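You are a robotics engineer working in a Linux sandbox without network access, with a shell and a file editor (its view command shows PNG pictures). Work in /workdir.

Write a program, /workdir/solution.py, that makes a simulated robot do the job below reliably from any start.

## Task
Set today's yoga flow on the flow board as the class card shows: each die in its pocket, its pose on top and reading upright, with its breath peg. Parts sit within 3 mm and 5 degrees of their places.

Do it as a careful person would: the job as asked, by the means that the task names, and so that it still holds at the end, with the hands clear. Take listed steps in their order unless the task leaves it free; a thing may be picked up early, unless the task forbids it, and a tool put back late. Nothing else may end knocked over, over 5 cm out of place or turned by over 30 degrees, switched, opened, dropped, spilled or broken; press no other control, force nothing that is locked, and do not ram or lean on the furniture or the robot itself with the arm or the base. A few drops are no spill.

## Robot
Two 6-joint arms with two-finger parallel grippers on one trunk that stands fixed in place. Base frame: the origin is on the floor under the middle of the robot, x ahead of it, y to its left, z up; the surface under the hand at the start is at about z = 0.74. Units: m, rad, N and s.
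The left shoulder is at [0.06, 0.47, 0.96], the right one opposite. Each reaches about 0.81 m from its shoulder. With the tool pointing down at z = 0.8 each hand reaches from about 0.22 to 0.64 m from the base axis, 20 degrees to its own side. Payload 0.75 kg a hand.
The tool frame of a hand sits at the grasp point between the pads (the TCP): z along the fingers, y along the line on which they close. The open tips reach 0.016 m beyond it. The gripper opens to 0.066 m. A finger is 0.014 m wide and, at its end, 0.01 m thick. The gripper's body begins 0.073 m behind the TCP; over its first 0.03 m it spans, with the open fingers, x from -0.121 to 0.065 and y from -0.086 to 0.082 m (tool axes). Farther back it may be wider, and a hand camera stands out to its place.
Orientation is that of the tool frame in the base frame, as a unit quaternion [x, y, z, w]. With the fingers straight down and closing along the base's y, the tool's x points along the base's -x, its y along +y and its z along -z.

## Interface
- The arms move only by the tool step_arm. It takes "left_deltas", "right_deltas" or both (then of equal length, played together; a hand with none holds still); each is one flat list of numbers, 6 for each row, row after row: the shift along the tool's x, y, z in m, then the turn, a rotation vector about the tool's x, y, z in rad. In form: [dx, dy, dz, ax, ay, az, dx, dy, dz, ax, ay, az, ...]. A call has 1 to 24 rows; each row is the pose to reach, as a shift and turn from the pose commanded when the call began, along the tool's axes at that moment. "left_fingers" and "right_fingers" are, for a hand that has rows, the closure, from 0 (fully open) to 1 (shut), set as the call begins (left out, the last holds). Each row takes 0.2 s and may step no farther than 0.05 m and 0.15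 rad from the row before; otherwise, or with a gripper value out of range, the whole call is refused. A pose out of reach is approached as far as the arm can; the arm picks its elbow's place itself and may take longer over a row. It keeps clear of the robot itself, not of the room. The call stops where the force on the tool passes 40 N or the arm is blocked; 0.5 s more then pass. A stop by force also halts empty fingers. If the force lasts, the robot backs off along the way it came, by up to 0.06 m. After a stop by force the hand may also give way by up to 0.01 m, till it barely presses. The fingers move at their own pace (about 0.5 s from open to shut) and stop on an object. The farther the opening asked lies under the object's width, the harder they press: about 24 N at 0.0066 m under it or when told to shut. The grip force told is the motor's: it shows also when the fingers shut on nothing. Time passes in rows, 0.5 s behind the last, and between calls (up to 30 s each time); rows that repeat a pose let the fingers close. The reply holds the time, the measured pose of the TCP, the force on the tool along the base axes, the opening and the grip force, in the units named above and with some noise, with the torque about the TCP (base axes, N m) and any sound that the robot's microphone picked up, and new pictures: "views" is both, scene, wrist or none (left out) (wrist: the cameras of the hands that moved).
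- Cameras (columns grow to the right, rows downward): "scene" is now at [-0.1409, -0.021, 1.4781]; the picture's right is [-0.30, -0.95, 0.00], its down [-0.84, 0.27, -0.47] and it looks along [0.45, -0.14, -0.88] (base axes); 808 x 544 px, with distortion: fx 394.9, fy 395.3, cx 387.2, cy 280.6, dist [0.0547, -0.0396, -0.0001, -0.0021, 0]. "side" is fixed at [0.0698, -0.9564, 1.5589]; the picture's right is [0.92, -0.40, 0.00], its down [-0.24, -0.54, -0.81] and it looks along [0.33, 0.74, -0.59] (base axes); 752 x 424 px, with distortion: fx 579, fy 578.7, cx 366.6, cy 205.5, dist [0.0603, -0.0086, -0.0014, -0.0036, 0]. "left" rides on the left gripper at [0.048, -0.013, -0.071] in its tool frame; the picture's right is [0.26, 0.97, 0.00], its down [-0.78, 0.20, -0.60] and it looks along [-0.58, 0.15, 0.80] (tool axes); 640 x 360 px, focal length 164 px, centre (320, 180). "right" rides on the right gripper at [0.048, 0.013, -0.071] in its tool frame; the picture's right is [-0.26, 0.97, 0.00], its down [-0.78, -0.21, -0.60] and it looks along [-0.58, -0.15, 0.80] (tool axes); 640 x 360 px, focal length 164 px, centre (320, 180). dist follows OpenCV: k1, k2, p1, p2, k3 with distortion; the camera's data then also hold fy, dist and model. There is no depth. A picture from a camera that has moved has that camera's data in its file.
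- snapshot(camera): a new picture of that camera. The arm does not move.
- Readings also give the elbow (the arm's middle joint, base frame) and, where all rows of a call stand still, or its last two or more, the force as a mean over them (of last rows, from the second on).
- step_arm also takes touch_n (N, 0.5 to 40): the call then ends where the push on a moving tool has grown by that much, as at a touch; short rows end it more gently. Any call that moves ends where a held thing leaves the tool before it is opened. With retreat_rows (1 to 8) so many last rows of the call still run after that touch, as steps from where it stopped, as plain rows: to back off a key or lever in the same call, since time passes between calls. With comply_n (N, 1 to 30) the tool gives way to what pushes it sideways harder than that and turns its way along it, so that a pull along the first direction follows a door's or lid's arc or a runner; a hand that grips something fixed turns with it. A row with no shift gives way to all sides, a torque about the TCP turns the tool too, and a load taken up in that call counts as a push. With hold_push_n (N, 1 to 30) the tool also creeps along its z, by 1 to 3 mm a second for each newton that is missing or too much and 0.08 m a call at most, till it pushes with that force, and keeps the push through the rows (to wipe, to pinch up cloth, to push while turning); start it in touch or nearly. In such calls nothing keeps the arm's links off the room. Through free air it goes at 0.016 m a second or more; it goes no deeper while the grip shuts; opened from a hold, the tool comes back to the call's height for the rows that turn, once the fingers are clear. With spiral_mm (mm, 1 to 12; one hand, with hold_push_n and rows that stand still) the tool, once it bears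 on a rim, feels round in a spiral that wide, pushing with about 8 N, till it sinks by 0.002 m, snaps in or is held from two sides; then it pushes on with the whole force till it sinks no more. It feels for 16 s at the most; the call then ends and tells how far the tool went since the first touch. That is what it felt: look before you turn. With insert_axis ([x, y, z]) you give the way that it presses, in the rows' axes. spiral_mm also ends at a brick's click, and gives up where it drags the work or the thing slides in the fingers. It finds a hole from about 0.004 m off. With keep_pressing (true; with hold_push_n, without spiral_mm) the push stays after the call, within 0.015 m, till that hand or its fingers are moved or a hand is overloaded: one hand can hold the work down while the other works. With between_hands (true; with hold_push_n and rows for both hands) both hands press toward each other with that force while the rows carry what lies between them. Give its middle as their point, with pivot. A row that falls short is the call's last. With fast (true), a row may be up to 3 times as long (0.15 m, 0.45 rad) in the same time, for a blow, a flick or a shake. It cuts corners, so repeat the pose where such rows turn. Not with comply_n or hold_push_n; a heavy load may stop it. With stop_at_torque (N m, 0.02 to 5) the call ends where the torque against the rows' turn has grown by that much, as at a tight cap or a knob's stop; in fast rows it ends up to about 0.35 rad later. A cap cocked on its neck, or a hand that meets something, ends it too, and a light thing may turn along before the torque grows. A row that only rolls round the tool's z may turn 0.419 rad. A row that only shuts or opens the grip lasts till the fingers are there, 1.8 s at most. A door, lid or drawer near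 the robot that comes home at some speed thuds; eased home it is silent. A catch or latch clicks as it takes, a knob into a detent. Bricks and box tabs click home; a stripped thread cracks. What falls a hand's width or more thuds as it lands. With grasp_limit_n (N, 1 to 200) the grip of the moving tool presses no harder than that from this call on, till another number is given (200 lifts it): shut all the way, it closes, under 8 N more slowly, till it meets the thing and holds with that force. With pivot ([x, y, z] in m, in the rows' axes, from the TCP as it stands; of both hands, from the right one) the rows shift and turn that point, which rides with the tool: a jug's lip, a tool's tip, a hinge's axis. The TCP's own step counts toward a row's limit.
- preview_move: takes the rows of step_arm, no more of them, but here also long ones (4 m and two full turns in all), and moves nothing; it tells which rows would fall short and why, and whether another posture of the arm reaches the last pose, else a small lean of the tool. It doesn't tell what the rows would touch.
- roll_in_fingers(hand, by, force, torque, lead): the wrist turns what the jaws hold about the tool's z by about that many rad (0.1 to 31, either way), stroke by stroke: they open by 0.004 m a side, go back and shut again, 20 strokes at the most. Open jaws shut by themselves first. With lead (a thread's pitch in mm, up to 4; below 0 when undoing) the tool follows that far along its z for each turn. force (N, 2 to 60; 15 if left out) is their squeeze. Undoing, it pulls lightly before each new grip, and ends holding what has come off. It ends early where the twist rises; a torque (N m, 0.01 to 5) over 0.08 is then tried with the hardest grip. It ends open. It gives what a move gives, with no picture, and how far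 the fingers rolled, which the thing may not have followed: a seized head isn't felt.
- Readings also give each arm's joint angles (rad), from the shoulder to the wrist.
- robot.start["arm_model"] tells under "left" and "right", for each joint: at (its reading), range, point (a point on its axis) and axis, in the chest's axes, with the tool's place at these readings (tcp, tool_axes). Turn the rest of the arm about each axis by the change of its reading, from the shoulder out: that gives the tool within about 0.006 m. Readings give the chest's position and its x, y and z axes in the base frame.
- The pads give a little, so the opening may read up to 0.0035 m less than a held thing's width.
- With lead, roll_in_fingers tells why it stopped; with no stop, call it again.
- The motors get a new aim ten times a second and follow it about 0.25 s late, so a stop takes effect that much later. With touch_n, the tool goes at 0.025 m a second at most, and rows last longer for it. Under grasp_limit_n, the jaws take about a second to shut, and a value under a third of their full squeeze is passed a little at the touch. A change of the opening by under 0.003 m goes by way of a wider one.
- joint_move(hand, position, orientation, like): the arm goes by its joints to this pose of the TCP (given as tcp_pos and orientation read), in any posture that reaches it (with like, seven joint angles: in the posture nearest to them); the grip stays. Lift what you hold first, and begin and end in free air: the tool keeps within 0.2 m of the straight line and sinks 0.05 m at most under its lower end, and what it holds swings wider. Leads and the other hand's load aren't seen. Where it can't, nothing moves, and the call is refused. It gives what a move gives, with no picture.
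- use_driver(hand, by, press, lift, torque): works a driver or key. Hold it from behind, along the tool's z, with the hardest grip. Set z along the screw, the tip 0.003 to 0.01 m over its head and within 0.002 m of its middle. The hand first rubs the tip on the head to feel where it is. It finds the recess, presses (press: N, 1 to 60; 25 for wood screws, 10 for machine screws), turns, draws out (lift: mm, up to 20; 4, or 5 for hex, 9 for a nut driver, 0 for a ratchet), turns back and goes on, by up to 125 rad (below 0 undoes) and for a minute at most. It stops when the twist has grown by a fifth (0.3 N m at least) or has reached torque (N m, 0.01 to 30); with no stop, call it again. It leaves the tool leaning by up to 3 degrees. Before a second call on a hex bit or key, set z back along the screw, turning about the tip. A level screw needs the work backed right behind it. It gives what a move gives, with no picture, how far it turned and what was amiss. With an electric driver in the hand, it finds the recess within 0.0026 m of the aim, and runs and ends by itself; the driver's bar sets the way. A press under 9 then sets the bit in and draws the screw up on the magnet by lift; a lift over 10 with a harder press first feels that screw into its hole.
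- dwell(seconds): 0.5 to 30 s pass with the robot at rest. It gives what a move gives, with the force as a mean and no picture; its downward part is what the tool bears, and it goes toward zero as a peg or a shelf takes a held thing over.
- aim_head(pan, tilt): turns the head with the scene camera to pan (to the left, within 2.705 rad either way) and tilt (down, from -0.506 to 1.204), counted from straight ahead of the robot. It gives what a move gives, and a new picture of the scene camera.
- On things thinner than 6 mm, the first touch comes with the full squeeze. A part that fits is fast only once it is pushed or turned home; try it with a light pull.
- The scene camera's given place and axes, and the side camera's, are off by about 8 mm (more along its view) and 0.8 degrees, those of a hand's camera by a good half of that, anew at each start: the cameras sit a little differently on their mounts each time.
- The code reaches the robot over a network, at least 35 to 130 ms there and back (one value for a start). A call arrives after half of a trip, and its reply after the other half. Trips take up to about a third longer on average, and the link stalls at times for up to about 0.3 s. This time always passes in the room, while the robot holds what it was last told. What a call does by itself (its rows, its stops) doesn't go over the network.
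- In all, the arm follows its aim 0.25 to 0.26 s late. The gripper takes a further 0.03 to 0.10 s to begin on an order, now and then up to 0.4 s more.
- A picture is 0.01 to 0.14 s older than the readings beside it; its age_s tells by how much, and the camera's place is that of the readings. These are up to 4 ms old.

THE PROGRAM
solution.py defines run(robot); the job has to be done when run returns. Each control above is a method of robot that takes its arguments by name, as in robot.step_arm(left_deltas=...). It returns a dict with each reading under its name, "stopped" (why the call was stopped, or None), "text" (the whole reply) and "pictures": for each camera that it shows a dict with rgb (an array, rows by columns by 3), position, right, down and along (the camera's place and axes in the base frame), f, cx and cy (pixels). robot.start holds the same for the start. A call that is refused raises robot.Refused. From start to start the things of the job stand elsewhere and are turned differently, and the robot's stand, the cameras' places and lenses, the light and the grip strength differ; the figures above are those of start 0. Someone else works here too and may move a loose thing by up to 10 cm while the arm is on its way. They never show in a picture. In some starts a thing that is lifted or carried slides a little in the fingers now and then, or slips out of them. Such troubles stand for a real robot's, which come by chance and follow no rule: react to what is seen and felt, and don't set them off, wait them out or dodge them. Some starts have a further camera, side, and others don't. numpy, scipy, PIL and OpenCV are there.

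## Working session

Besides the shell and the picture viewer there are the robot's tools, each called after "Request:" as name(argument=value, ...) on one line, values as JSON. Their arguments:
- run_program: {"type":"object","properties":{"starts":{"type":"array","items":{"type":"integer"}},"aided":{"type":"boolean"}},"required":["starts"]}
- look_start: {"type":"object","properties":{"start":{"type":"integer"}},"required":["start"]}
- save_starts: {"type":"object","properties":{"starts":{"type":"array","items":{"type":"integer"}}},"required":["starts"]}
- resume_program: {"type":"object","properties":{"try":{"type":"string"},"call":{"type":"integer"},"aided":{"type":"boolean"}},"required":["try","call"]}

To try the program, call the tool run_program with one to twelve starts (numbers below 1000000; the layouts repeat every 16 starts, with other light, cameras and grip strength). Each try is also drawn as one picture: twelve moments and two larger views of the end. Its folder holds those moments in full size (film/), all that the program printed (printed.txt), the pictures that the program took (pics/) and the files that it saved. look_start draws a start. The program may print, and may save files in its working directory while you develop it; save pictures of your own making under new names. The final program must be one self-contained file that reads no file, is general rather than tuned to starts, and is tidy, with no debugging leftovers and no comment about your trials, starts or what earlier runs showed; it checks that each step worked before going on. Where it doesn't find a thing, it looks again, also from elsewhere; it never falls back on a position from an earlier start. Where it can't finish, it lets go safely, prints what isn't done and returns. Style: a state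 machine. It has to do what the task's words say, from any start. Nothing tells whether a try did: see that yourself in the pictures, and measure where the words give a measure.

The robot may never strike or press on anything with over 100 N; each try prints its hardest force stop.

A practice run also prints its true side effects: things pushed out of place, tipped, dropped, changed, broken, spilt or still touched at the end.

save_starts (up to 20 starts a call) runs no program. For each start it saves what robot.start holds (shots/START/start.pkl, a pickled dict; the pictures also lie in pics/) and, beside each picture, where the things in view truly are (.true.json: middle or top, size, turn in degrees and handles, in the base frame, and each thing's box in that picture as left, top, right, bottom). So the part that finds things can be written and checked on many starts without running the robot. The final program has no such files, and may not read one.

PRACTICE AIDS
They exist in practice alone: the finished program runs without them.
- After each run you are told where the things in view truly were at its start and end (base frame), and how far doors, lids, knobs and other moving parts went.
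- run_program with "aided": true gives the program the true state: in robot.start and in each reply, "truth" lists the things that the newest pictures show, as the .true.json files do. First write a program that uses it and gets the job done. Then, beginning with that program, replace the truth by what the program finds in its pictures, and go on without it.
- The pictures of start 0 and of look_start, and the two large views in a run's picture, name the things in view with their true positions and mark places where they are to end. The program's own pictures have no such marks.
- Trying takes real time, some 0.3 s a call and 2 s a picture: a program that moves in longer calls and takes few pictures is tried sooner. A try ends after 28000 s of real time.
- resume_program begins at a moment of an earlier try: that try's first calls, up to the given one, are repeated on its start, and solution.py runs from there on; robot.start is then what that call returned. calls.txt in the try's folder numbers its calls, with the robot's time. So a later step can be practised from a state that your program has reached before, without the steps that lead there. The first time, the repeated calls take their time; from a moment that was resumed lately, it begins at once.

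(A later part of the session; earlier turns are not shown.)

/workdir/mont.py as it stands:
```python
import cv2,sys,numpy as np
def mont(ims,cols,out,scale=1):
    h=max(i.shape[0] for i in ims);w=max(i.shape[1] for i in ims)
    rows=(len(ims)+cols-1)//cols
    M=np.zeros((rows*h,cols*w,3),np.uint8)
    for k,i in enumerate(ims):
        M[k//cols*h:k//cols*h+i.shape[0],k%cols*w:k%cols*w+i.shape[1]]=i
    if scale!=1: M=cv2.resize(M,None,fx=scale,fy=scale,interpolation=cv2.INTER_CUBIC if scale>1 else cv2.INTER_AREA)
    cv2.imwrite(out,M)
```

View /workdir/v/side0.png

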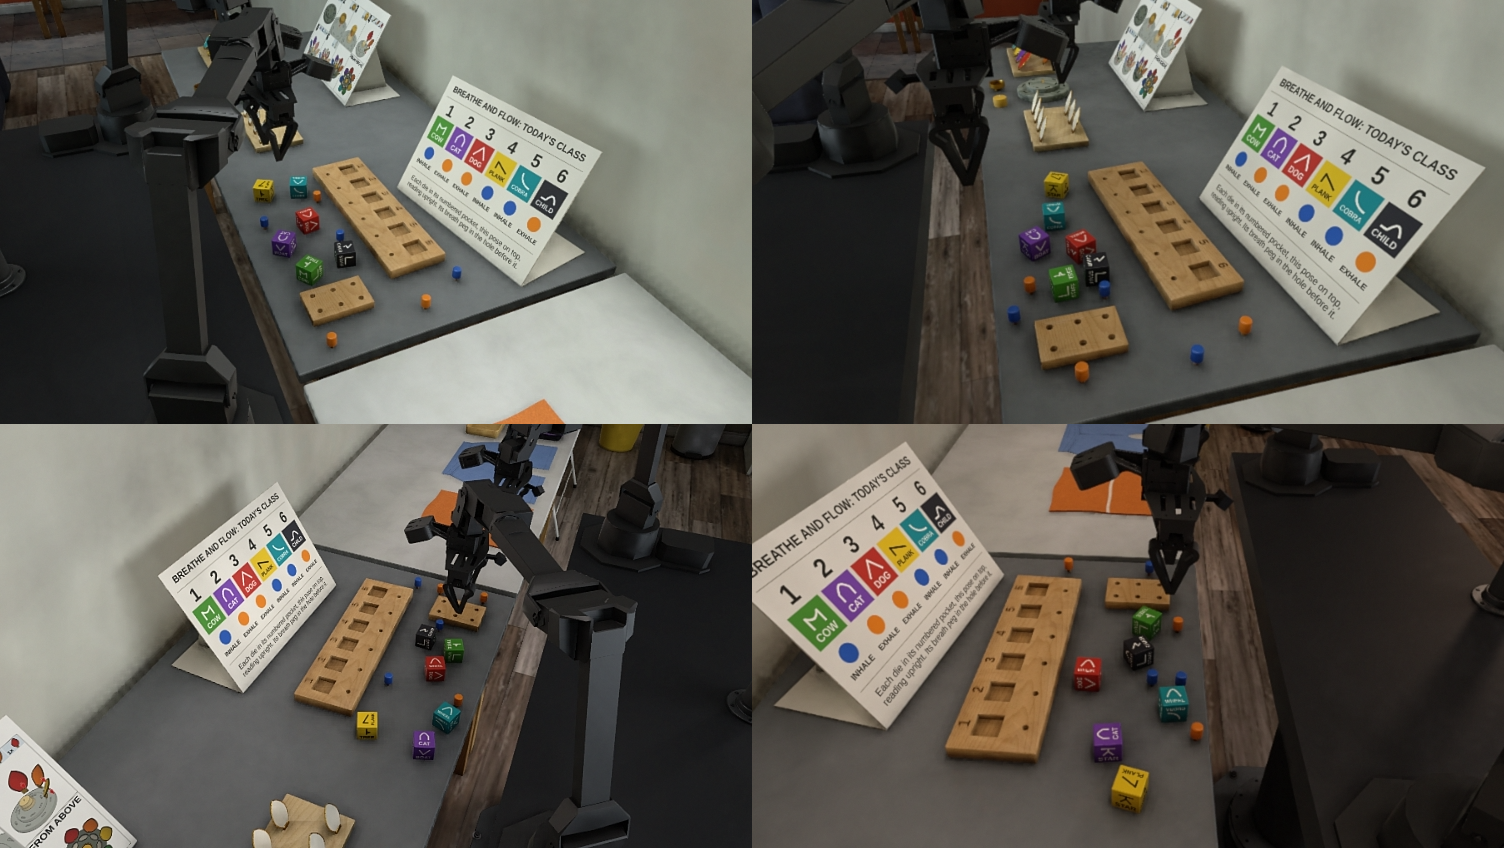

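View /workdir/v/side1.png

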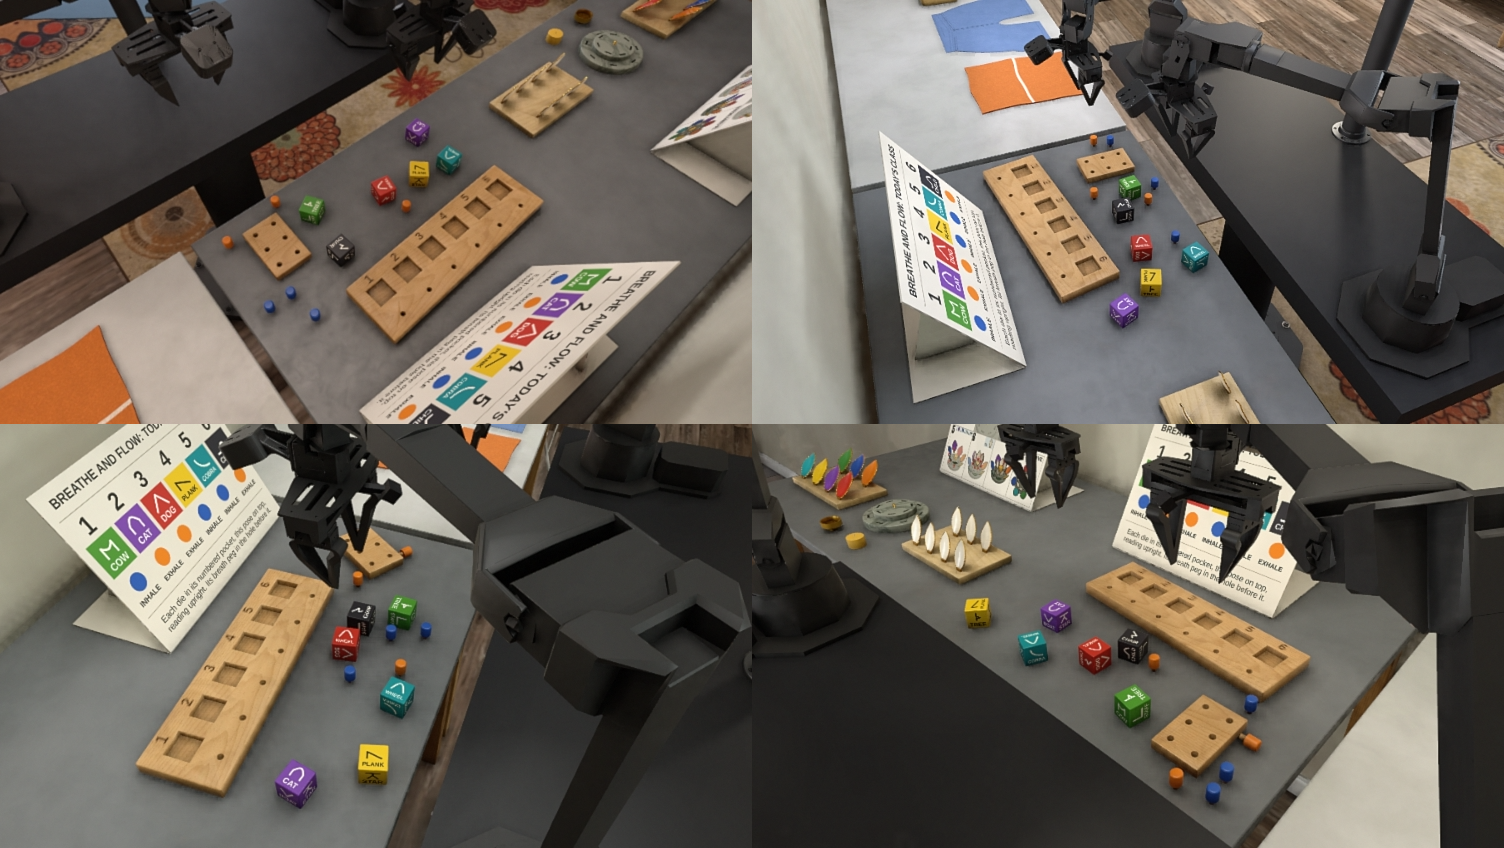

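View /workdir/v/side2.png

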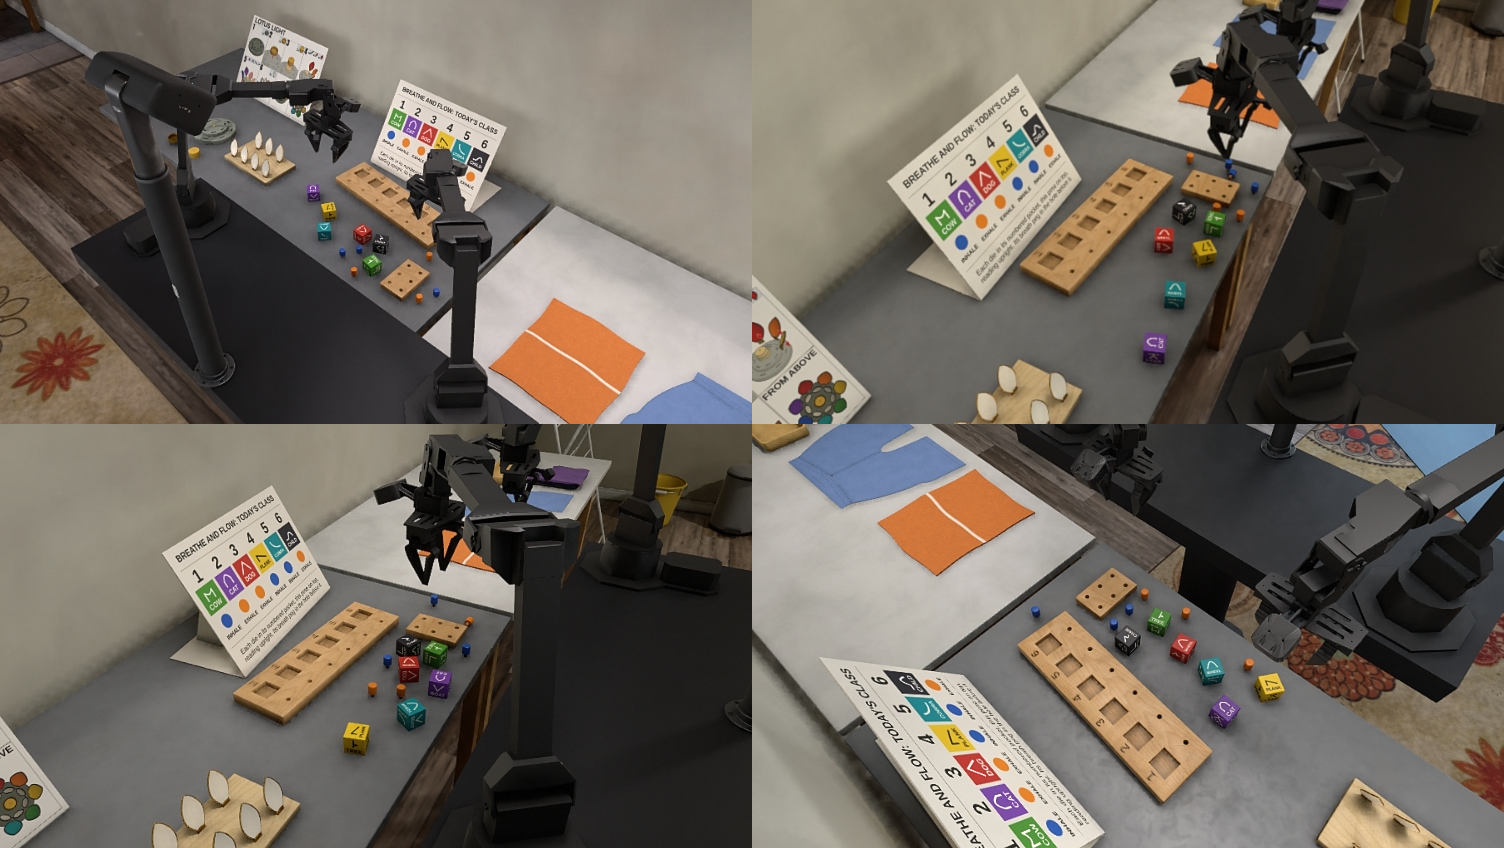

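View /workdir/v/side3.png

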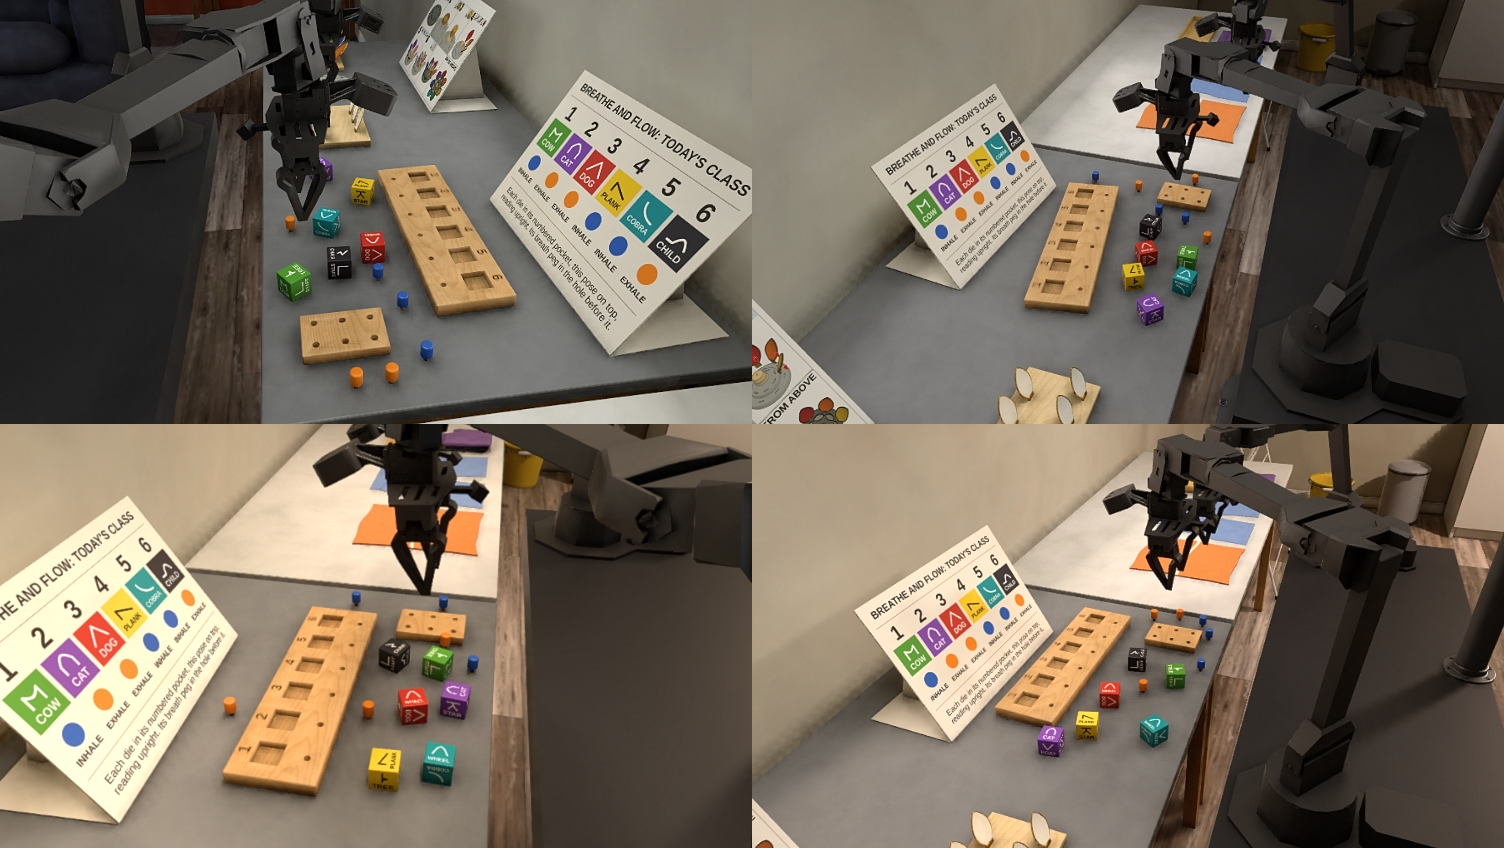

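View /workdir/v/scene0.png

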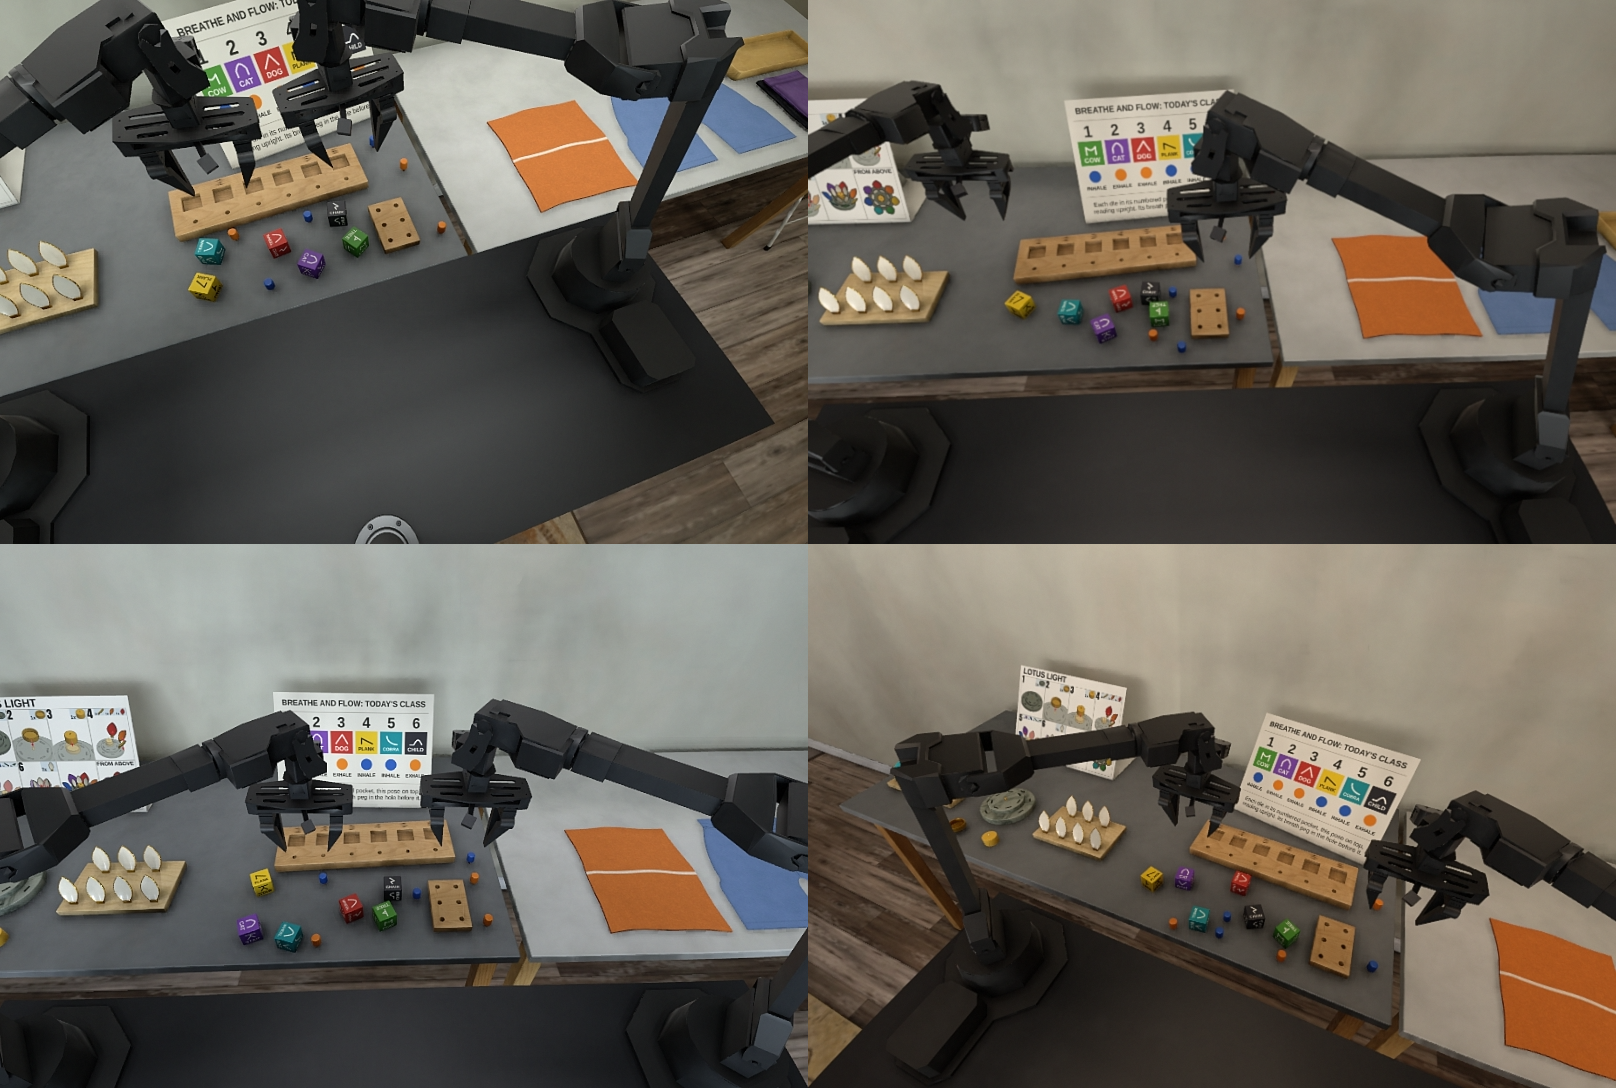

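Request:
look_start(start=4)

```text
t: 0.0
left_tcp_pos: [0.4172, 0.2943, 1.0263]
left_orientation: [0.001, 1.0, 0.004, -0.01]
left_force: [0.4, -0.3, 0.7]
left_moment: [0.03, -0.03, 0.01]
left_width: 0.0658
left_gripper_force: 0.0
left_joint angles: [0.457, 0.148, 0.0, 1.496, 0.0, 1.518, 0.454]
left_elbow: [0.1543, 0.4236, 1.2477]
right_tcp_pos: [0.2835, -0.0513, 1.0836]
right_orientation: [-0.004, 1.0, -0.011, -0.006]
right_force: [-0.2, -0.2, 0.5]
right_moment: [-0.03, 0.01, 0.01]
right_width: 0.0661
right_gripper_force: 0.1
right_joint angles: [1.08, 0.482, 0.0, 0.801, 0.002, 1.881, 1.073]
right_elbow: [0.1505, -0.2996, 1.1953]
chest position: [0.0001, -0.0, 0.9599]
chest axes: [[1.0, 0.0, 0.0], [0.0, 1.0, 0.0], [0.0, 0.0, 1.0]]
head pan, tilt: [0.024, 0.742]
pictures: runs/002_start4/pics/000_scene.png, runs/002_start4/pics/000_right.png, runs/002_start4/pics/000_left.png, runs/002_start4/pics/000_side.png
```

```bash
cd /workdir
python3 -c "
from mont import *
ims=[]
for s,b in [(1,(230,160,520,400)),(6,(120,120,440,400)),(12,(250,150,540,400)),(14,(200,160,500,400))]:
    i=cv2.imread(f'shots/{s}/pics/000_side.png')[b[1]:b[3],b[0]:b[2]]
    ims.append(cv2.resize(i,None,fx=2.6,fy=2.6,interpolation=cv2.INTER_CUBIC))
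mont(ims,2,'v/a.png')"
```

```text
(no output)
```

View /workdir/v/a.png

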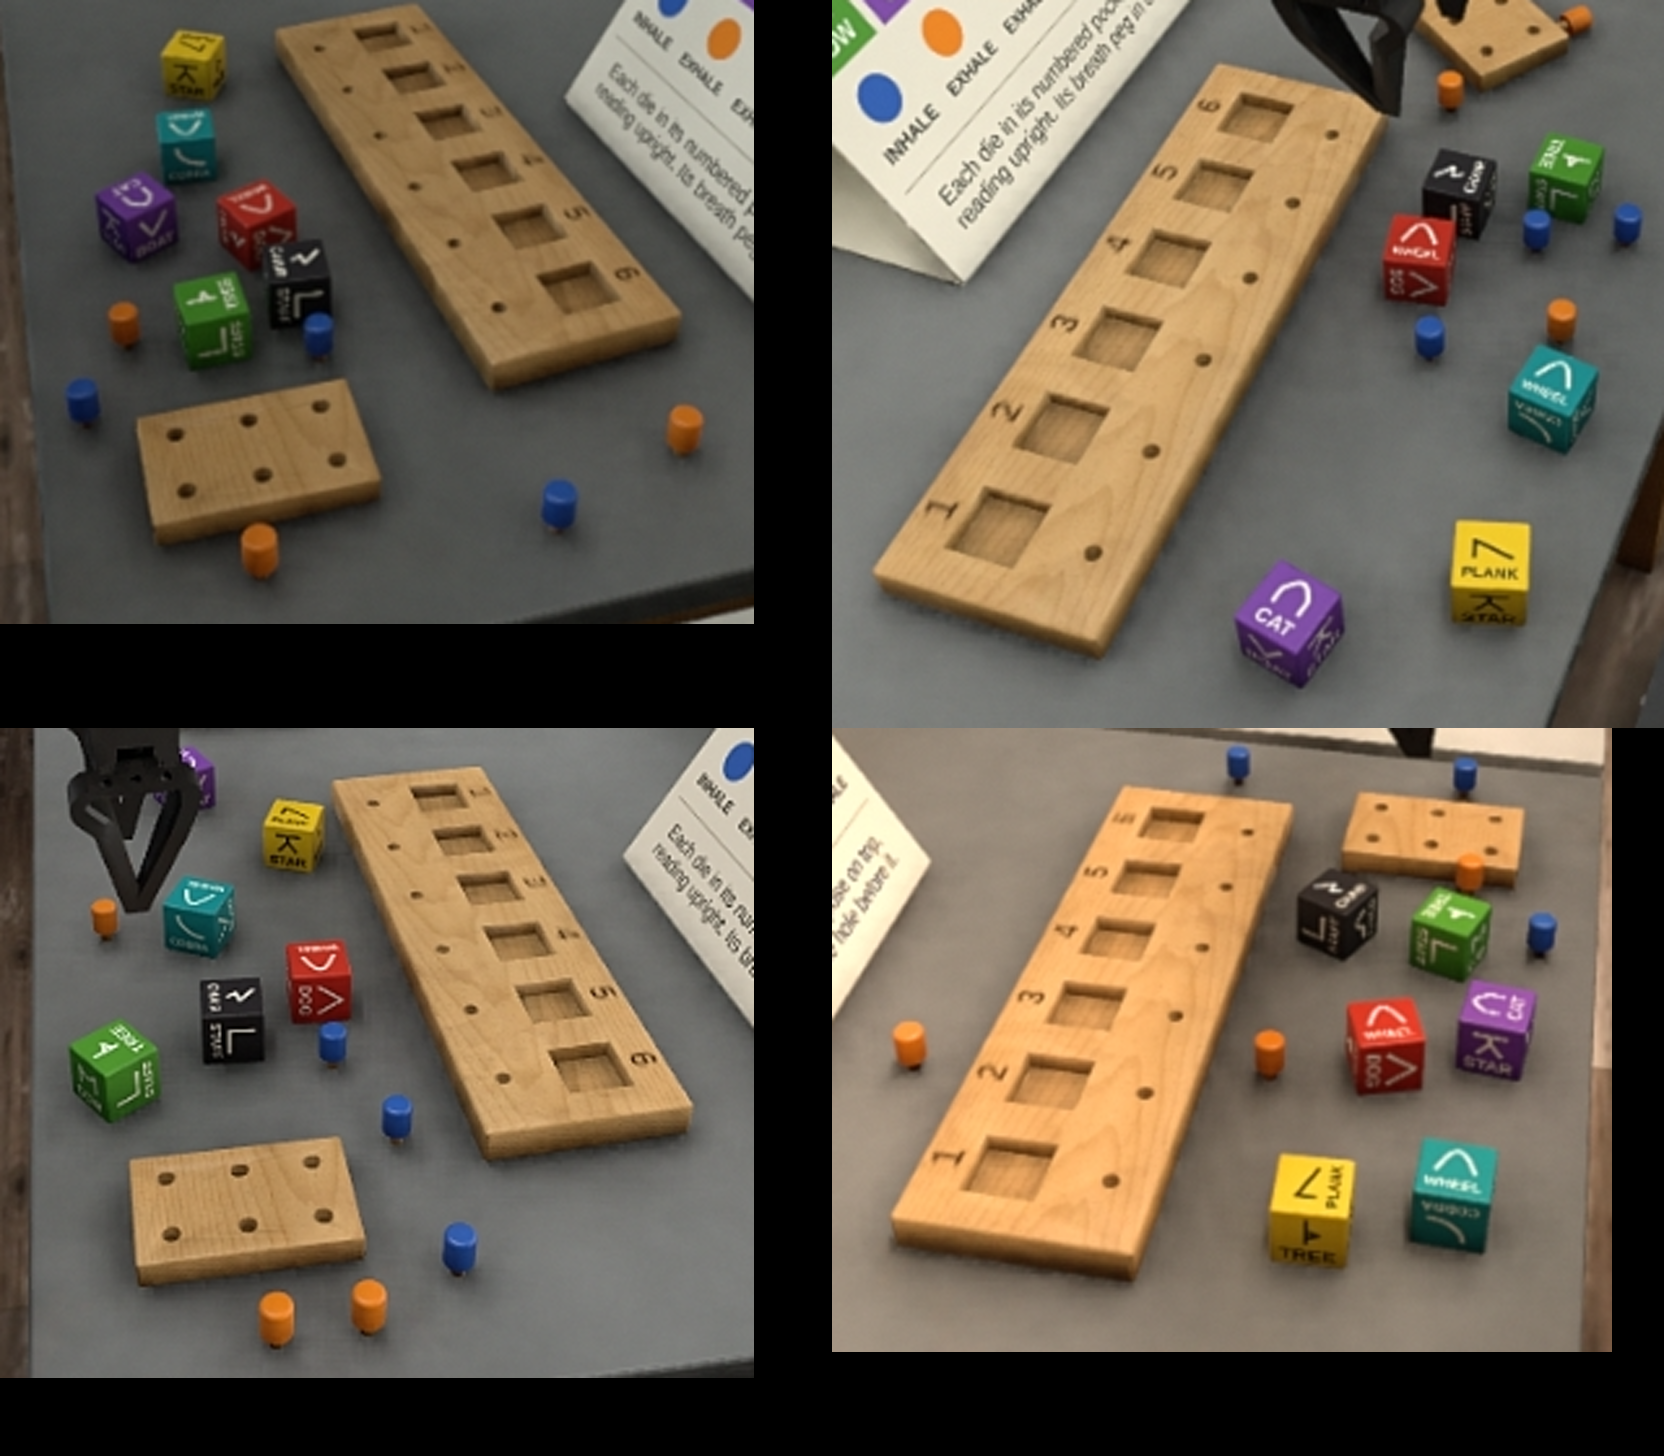

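View /workdir/runs/002_start4/pics/000_side.png

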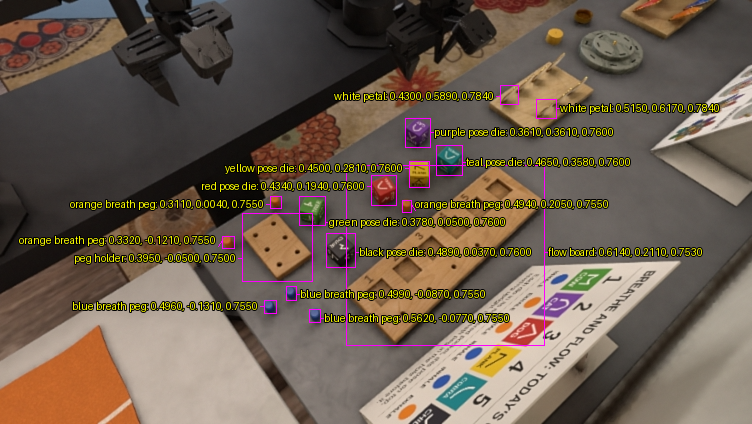

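```bash
cd /workdir; python3 -c "
from mont import *
ims=[cv2.imread(f'shots/{s}/pics/000_{h}.png') for s,h in [(1,'left'),(1,'right'),(11,'left'),(12,'right'),(14,'left'),(8,'right')]]
mont(ims,2,'v/a.png',1.25)"; ls runs; python3 -c "import torch" ; python3 -c "import numba"; python3 -c "import mujoco"; pip list 2>/dev/null; fc-list | head -20; which gcc
```

```text
002_start4Traceback (most recent call last):
  File "<string>", line 1, in <module>
    import torch
ModuleNotFoundError: No module named 'torch'
Traceback (most recent call last):
  File "<string>", line 1, in <module>
    import numba
ModuleNotFoundError: No module named 'numba'
bash: fc-list: command not found
which: no gcc in (/usr/local/sbin:/usr/local/bin:/usr/sbin:/usr/bin:/sbin:/bin)
```

View /workdir/v/a.png

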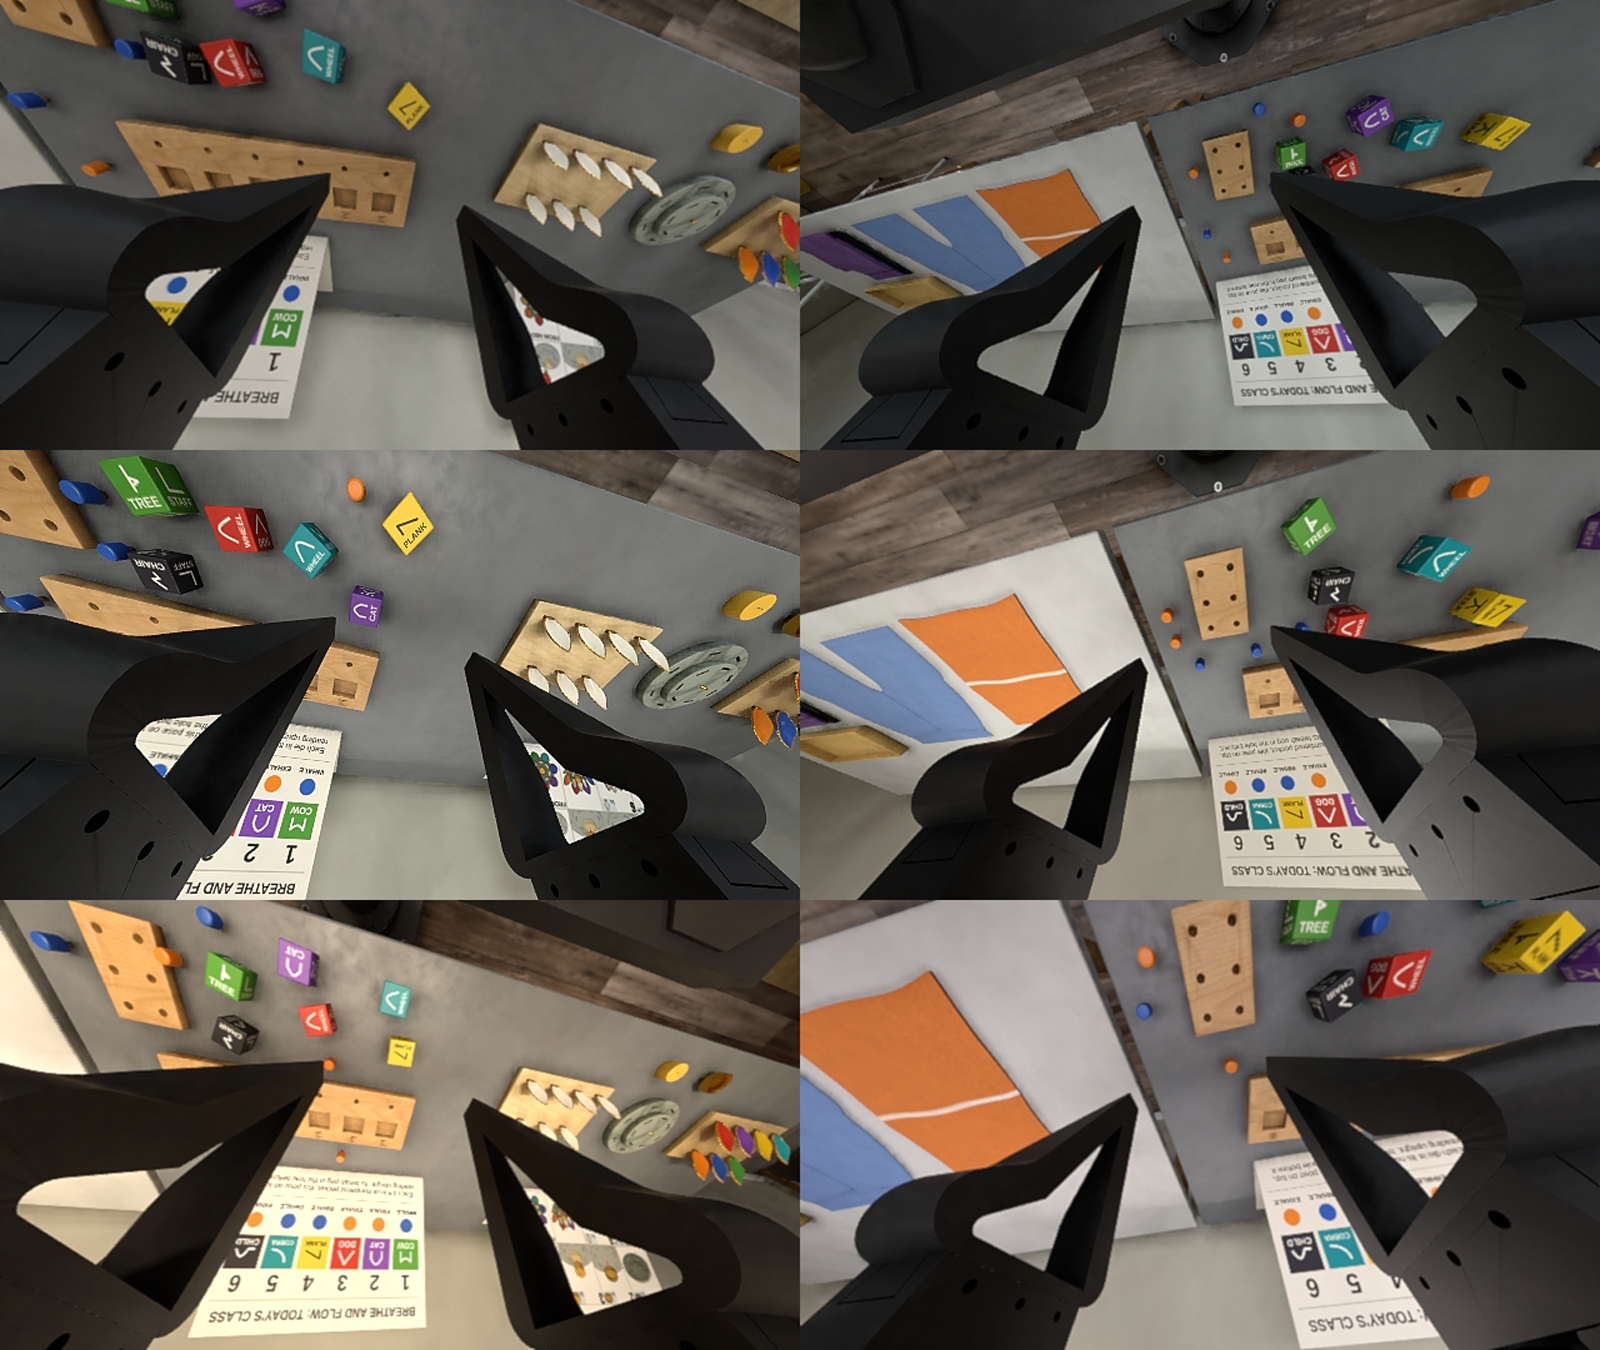

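```bash
cd /workdir; mkdir -p src exp; cat > src/kin.py <<'E'
import numpy as np
from scipy.spatial.transform import Rotation

SIDE = {"left": -1.0, "right": 1.0}
SHOULDER = {"left": np.array([0.06, 0.47, 0.96]), "right": np.array([0.06, -0.47, 0.96])}
UPPER, BEND, FORE, HAND = 0.30585, 0.19595, 0.300, 0.1997
Q_LOW = np.array([-3.054, -1.815, 0.035, -3.054, -1.833, -3.054])
Q_HIGH = np.array([3.054, 1.222, 3.107, 3.054, 2.199, 3.054])

def rz(a):
    c, s = np.cos(a), np.sin(a)
    return np.array([[c, -s, 0], [s, c, 0], [0, 0, 1.0]])
def ry(a):
    c, s = np.cos(a), np.sin(a)
    return np.array([[c, 0, s], [0, 1.0, 0], [-s, 0, c]])
def rx(a):
    c, s = np.cos(a), np.sin(a)
    return np.array([[1.0, 0, 0], [0, c, -s], [0, s, c]])
def pose(R=None, p=(0, 0, 0)):
    T = np.eye(4)
    if R is not None: T[:3, :3] = R
    T[:3, 3] = p
    return T
def inv(T):
    return pose(T[:3, :3].T, -T[:3, :3].T @ T[:3, 3])
def rot(v): return Rotation.from_rotvec(v).as_matrix()
def rotvec(R): return Rotation.from_matrix(R).as_rotvec()
def fk(hand, q):
    s = SIDE[hand]
    A = rz(s * q[0])
    F = A @ ry(q[1] + q[2])
    R = F @ rz(s * q[3]) @ ry(q[4]) @ rz(s * q[5])
    return pose(R, SHOULDER[hand] + UPPER * (A @ ry(q[1] + BEND))[:, 2] + FORE * F[:, 2] + HAND * R[:, 2])
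def ik(hand, T):
    s = SIDE[hand]
    w = T[:3, 3] - HAND * T[:3, 2] - SHOULDER[hand]
    psi = np.arctan2(w[1], w[0]); r = np.hypot(w[0], w[1]); d = np.linalg.norm(w)
    if d >= UPPER + FORE: return None
    el = np.arccos((d * d - UPPER**2 - FORE**2) / (2 * UPPER * FORE))
    up = np.arctan2(r, w[2]) - np.arctan2(FORE * np.sin(el), UPPER + FORE * np.cos(el))
    q1, q2 = up - BEND, el + BEND
    M = (rz(psi) @ ry(q1 + q2)).T @ T[:3, :3]
    return np.array([s * psi, q1, q2, s * np.arctan2(M[1, 2], M[0, 2]), np.arccos(np.clip(M[2, 2], -1, 1)), s * np.arctan2(M[2, 1], -M[2, 0])])
def tool(p, yaw=0.0, tilt=0.0):
    return pose(rz(yaw) @ ry(np.pi - tilt), p)
E
cat > t1.py <<'E'
import sys; sys.path.insert(0,'src')
from kin import *
import pickle
np.set_printoptions(precision=4,suppress=True)
for s in range(4):
    d=pickle.load(open(f'shots/{s}/start.pkl','rb'))
    for h in SIDE:
        q=np.delete(d['arm_model'][h]['at'],2)
        T=fk(h,q); print(T[:3,3]-d[h+'_tcp_pos'], rotvec(T[:3,:3].T@Rotation.from_quat(d[h+'_orientation']).as_matrix()), ik(h,T)-q)
        p=d['pictures'][h]; C=pose(np.c_[p['right'],p['down'],p['along']],p['position'])
        X=inv(T)@C; print('   cam',X[:3,3],X[:3,:3].T.ravel())
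E
python3 t1.py
cat > exp/base.py <<'E'
import pickle, time
LOG=[]
def rd(r,h): return pose(Rotation.from_quat(r[h+'_orientation']).as_matrix(), r[h+'_tcp_pos'])
class X:
    def __init__(s,robot):
        s.r=robot; s.last=robot.start; s.cmd={h:rd(robot.start,h) for h in SIDE}; s.n=0
    def rec(s,tag,r):
        s.last=r
        LOG.append((tag,{h:s.cmd[h].copy() for h in SIDE},{k:v for k,v in r.items()}))
        return r
    def jm(s,h,T,tag=''):
        q=ik(h,T)
        try:
            r=s.r.joint_move(hand=h,position=T[:3,3].tolist(),orientation=Rotation.from_matrix(T[:3,:3]).as_quat().tolist(),like=np.insert(q,2,0).tolist())
        except Exception as e:
            print('refused',tag,e); return None
        s.cmd[h]=T.copy(); s.rec(tag,r); s.show(h,'jm '+tag); return r
    def show(s,h,tag):
        r=s.last; M=rd(r,h); C=s.cmd[h]
        print(tag,'t',r['t'],'err mm',np.round((M[:3,3]-C[:3,3])*1e3,1),'deg',np.round(np.degrees(rotvec(M[:3,:3]@C[:3,:3].T)),1),'F',r[h+'_force'],'w',r[h+'_width'],r['stopped'])
    def mv(s,h,T,tag='',step=0.03,hold=0,views='none',fing=None,**kw):
        D=inv(s.cmd[h])@T; v=rotvec(D[:3,:3]); p=D[:3,3]
        n=int(max(1,np.ceil(np.linalg.norm(p)/step),np.ceil(np.linalg.norm(v)/0.14)))
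        rows=[np.r_[p,v]*(k+1)/n for k in range(n)]+[np.r_[p,v]]*hold
        a={h+'_deltas':np.concatenate(rows).tolist(),'views':views}
        if fing is not None: a[h+'_fingers']=fing
        r=s.r.step_arm(**a,**kw); s.cmd[h]=T.copy(); s.rec(tag,r); s.show(h,'mv '+tag); return r
    def snap(s,c,tag=''):
        return s.rec(tag,s.r.snapshot(camera=c))
    def save(s):
        pickle.dump(LOG,open('log.pkl','wb'))
E
cat > exp/e1.py <<'E'
def run(robot):
    x=X(robot); t0=time.time()
    D=np.radians
    x.jm('right',tool([0.28,-0.42,1.05]),'park')
    r=x.jm('left',tool([0.28,0.42,1.05]),'park')
    print(r['text'])
    r=robot.aim_head(pan=0.1,tilt=0.9); x.rec('head',r); print(r['text'])
    print('real',time.time()-t0)
    for i,(p,yaw,tilt) in enumerate([([0.45,0.2,0.92],0,0),([0.5,0.15,0.92],0,0),([0.53,0.2,0.84],0,0),([0.53,0.14,0.82],0,0),([0.54,0.1,0.85],-30,20),([0.55,0.06,0.83],0,40),([0.55,0.2,0.83],0,45),([0.53,0.2,0.83],60,0),([0.53,0.2,0.83],-60,0)]):
        T=tool(p,D(yaw),D(tilt)); print(ik('left',T))
        x.mv('left',T,f'v{i}',views='wrist',hold=2)
        print('real',time.time()-t0)
    T=tool([0.53,0.14,0.83],0,D(30)); x.mv('left',T,'a',hold=2)
    for ax in range(3):
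        for d in [1,1,1,1,1,1,-1,-1,-1,-1,-1,-1]:
            T=T.copy(); T[ax,3]+=d*0.001; x.mv('left',T,f'small{ax} {d}')
            print('    pos',x.last['left_tcp_pos'],x.last['left_joint angles'])
    print('real',time.time()-t0)
    r=robot.preview_move(left_deltas=[0,0,0.05,0,0,0,0,0,0.3,0,0,0]); print(r)
    r=x.snap('left','s'); print(r['text'], r.keys())
    x.save()
E
cat src/kin.py exp/base.py exp/e1.py > solution.py
```

```text
[-0.0001 -0.0001  0.0001] [-0.0002 -0.0021 -0.0009] [ 0.  0. -0. -0.  0.  0.]
   cam [ 0.0471 -0.0137 -0.0712] [ 0.257   0.9664  0.0012 -0.7754  0.2068 -0.5964 -0.5767  0.1523  0.8027]
[0.     0.     0.0002] [ 0.0015 -0.0015  0.0007] [ 0.  0. -0. -0.  0.  0.]
   cam [ 0.0496  0.0141 -0.0705] [-0.2568  0.9664  0.001  -0.7755 -0.2054 -0.5969 -0.5768 -0.1541  0.8023]
[ 0.      0.0001 -0.    ] [0.0006 0.0003 0.0001] [ 0. -0. -0. -0.  0.  0.]
   cam [ 0.0494 -0.0136 -0.071 ] [ 0.2578  0.9662  0.0004 -0.775   0.207  -0.5971 -0.577   0.1537  0.8022]
[0.0002 0.0003 0.0002] [-0.0003 -0.0017  0.0008] [ 0. -0.  0.  0. -0.  0.]
   cam [ 0.0465  0.0141 -0.0707] [-0.2559  0.9667 -0.0002 -0.7754 -0.2055 -0.5971 -0.5774 -0.1526  0.8022]
[-0.0001  0.0001  0.0001] [-0.0006  0.0003 -0.0009] [ 0. -0. -0.  0.  0.  0.]
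   cam [ 0.049  -0.0115 -0.0711] [ 0.2558  0.9666 -0.0003 -0.7752  0.2051 -0.5975 -0.5777  0.1531  0.8019]
[ 0.     -0.0002 -0.0001] [ 0.0006 -0.0011  0.0011] [ 0. -0.  0.  0. -0.  0.]
   cam [ 0.0465  0.0117 -0.0704] [-0.2578  0.9662 -0.0007 -0.7748 -0.2073 -0.5973 -0.5772 -0.1533  0.802 ]
[ 0.     -0.      0.0001] [-0.0005 -0.0002 -0.0013] [ 0. -0. -0.  0.  0.  0.]
   cam [ 0.0477 -0.0117 -0.0711] [ 0.2566  0.9665 -0.0015 -0.7757  0.205  -0.597  -0.5765  0.1543  0.8024]
[-0.0001  0.0002  0.    ] [ 0.0001 -0.0013  0.0008] [-0.  0.  0. -0. -0. -0.]
   cam [ 0.048   0.0114 -0.0706] [-0.2567  0.9665 -0.0015 -0.7757 -0.2071 -0.5962 -0.5765 -0.1518  0.8029]
```

Request:
run_program(starts=[0])

```text
start 0: the program ran to its end; ended at 57 s after 51 calls; force stops 0; side effects: none; picture: runs/003_start0/film.png
truly, at the start (base frame, m): flow board middle [0.526, 0.035, 0.753], turned -88.0 degrees; green pose die middle [0.322, -0.107, 0.76], turned -56.0 degrees; purple pose die middle [0.3, -0.007, 0.76], turned 141.0 degrees; red pose die middle [0.372, 0.05, 0.76], turned -172.0 degrees; yellow pose die middle [0.315, 0.203, 0.76], turned 59.0 degrees; teal pose die middle [0.396, 0.185, 0.76], turned -21.0 degrees; black pose die middle [0.406, -0.091, 0.76], turned -14.0 degrees; blue breath peg middle [0.282, 0.084, 0.755], turned 177.0 degrees; orange breath peg middle [0.496, -0.279, 0.755], turned 26.0 degrees; orange breath peg middle [0.425, 0.133, 0.755], turned -14.0 degrees; blue breath peg middle [0.592, -0.233, 0.755], turned 12.0 degrees; blue breath peg middle [0.42, -0.028, 0.755], turned -143.0 degrees; orange breath peg middle [0.298, -0.295, 0.755], turned 177.0 degrees; peg holder middle [0.345, -0.2, 0.75], turned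 -90.0 degrees
truly, at the end (base frame, m): flow board middle [0.526, 0.035, 0.753], turned -88.0 degrees; green pose die middle [0.322, -0.107, 0.76], turned -56.0 degrees; purple pose die middle [0.3, -0.007, 0.76], turned 141.0 degrees; red pose die middle [0.372, 0.05, 0.76], turned -172.0 degrees; yellow pose die middle [0.315, 0.203, 0.76], turned 59.0 degrees; teal pose die middle [0.396, 0.185, 0.76], turned -21.0 degrees; black pose die middle [0.406, -0.091, 0.76], turned -14.0 degrees; blue breath peg middle [0.282, 0.084, 0.755], turned 177.0 degrees; orange breath peg middle [0.496, -0.279, 0.755], turned 26.0 degrees; orange breath peg middle [0.425, 0.133, 0.755], turned -14.0 degrees; blue breath peg middle [0.592, -0.233, 0.755], turned 12.0 degrees; blue breath peg middle [0.42, -0.028, 0.755], turned -143.0 degrees; orange breath peg middle [0.298, -0.295, 0.755], turned 177.0 degrees; class card middle [0.758, -0.081, 0.873], turned -80.0 degrees; white petal middle [0.465, 0.467, 0.784], turned -90.0 degrees; white petal middle [0.38, 0.439, 0.784], turned -90.0 degrees
5, 0.1473, 0.8128] [0.723, 0.709, 0.0, 1.424, -0.532, 0.71, 1.073]
mv small2 1 t 48.8 err mm [ -4.9   7.7 -19.2] deg [1.5 1.8 0.3] F [0.7, 0.1, -1.0] w 0.0663 None
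    pos [0.5251, 0.1477, 0.8128] [0.723, 0.709, 0.0, 1.424, -0.531, 0.714, 1.073]
mv small2 1 t 49.5 err mm [ -4.8   7.5 -20. ] deg [1.4 1.8 0.1] F [-0.8, -0.3, -0.9] w 0.0663 None
    pos [0.5252, 0.1475, 0.813] [0.723, 0.709, 0.0, 1.424, -0.531, 0.714, 1.073]
mv small2 1 t 50.3 err mm [ -5.1   7.6 -21. ] deg [1.5 1.8 0.3] F [-1.4, 0.1, -1.0] w 0.0663 None
    pos [0.5249, 0.1476, 0.813] [0.723, 0.709, 0.0, 1.424, -0.529, 0.716, 1.073]
mv small2 1 t 51.1 err mm [ -5.1   8.  -21.2] deg [1.5 1.9 0.5] F [-0.8, 0.6, -1.5] w 0.0663 None
    pos [0.5249, 0.148, 0.8138] [0.723, 0.709, 0.0, 1.422, -0.527, 0.719, 1.073]
mv small2 1 t 51.8 err mm [ -5.3   8.1 -22.1] deg [1.4 2.  0.4] F [-1.5, 0.9, -1.9] w 0.0663 None
    pos [0.5247, 0.1481, 0.8139] [0.723, 0.709, 0.0, 1.421, -0.525, 0.721, 1.072]
mv small2 -1 t 52.6 err mm [ -5.    7.5 -20.5] deg [1.4 1.9 0.4] F [-1.0, 0.4, -1.0] w 0.0663 None
    pos [0.525, 0.1475, 0.8145] [0.723, 0.709, 0.0, 1.419, -0.525, 0.721, 1.07]
mv small2 -1 t 53.4 err mm [ -4.9   7.3 -19.3] deg [1.4 1.9 0.4] F [0.0, 0.3, -0.5] w 0.0663 None
    pos [0.5251, 0.1473, 0.8147] [0.724, 0.709, 0.0, 1.419, -0.525, 0.721, 1.07]
mv small2 -1 t 54.1 err mm [ -4.8   7.1 -18.1] deg [1.4 1.8 0.4] F [-0.6, 1.3, -0.4] w 0.0663 None
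    pos [0.5252, 0.1471, 0.8149] [0.724, 0.709, 0.0, 1.419, -0.525, 0.721, 1.07]
mv small2 -1 t 54.9 err mm [ -4.2   6.7 -17. ] deg [1.3 1.8 0.4] F [0.7, -0.7, -0.3] w 0.0663 None
    pos [0.5258, 0.1467, 0.815] [0.724, 0.709, 0.0, 1.419, -0.525, 0.717, 1.07]
mv small2 -1 t 55.7 err mm [ -3.8   6.4 -15.7] deg [1.2 1.6 0.2] F [1.0, -0.2, 0.9] w 0.0663 None
    pos [0.5262, 0.1464, 0.8153] [0.724, 0.709, 0.0, 1.419, -0.527, 0.716, 1.07]
mv small2 -1 t 56.4 err mm [ -3.7   5.8 -14.4] deg [1.2 1.5 0.1] F [0.7, 0.6, -0.2] w 0.0663 None
    pos [0.5263, 0.1458, 0.8156] [0.724, 0.709, 0.0, 1.419, -0.529, 0.714, 1.07]
real 36.09497833251953
{'stopped': None, 'text': 'left hand would fall short: row 2 (row 2: joint 2 at its end (1 is at the shoulder); short by 0.131 m and 0.0 rad; no clear posture reaches the last pose from here)', 'left hand would fall short': 'row 2 (row 2: joint 2 at its end (1 is at the shoulder); short by 0.131 m and 0.0 rad; no clear posture reaches the last pose from here)', 'pictures': {}}
taken dict_keys(['stopped', 'text', 'taken', 'pictures'])
```

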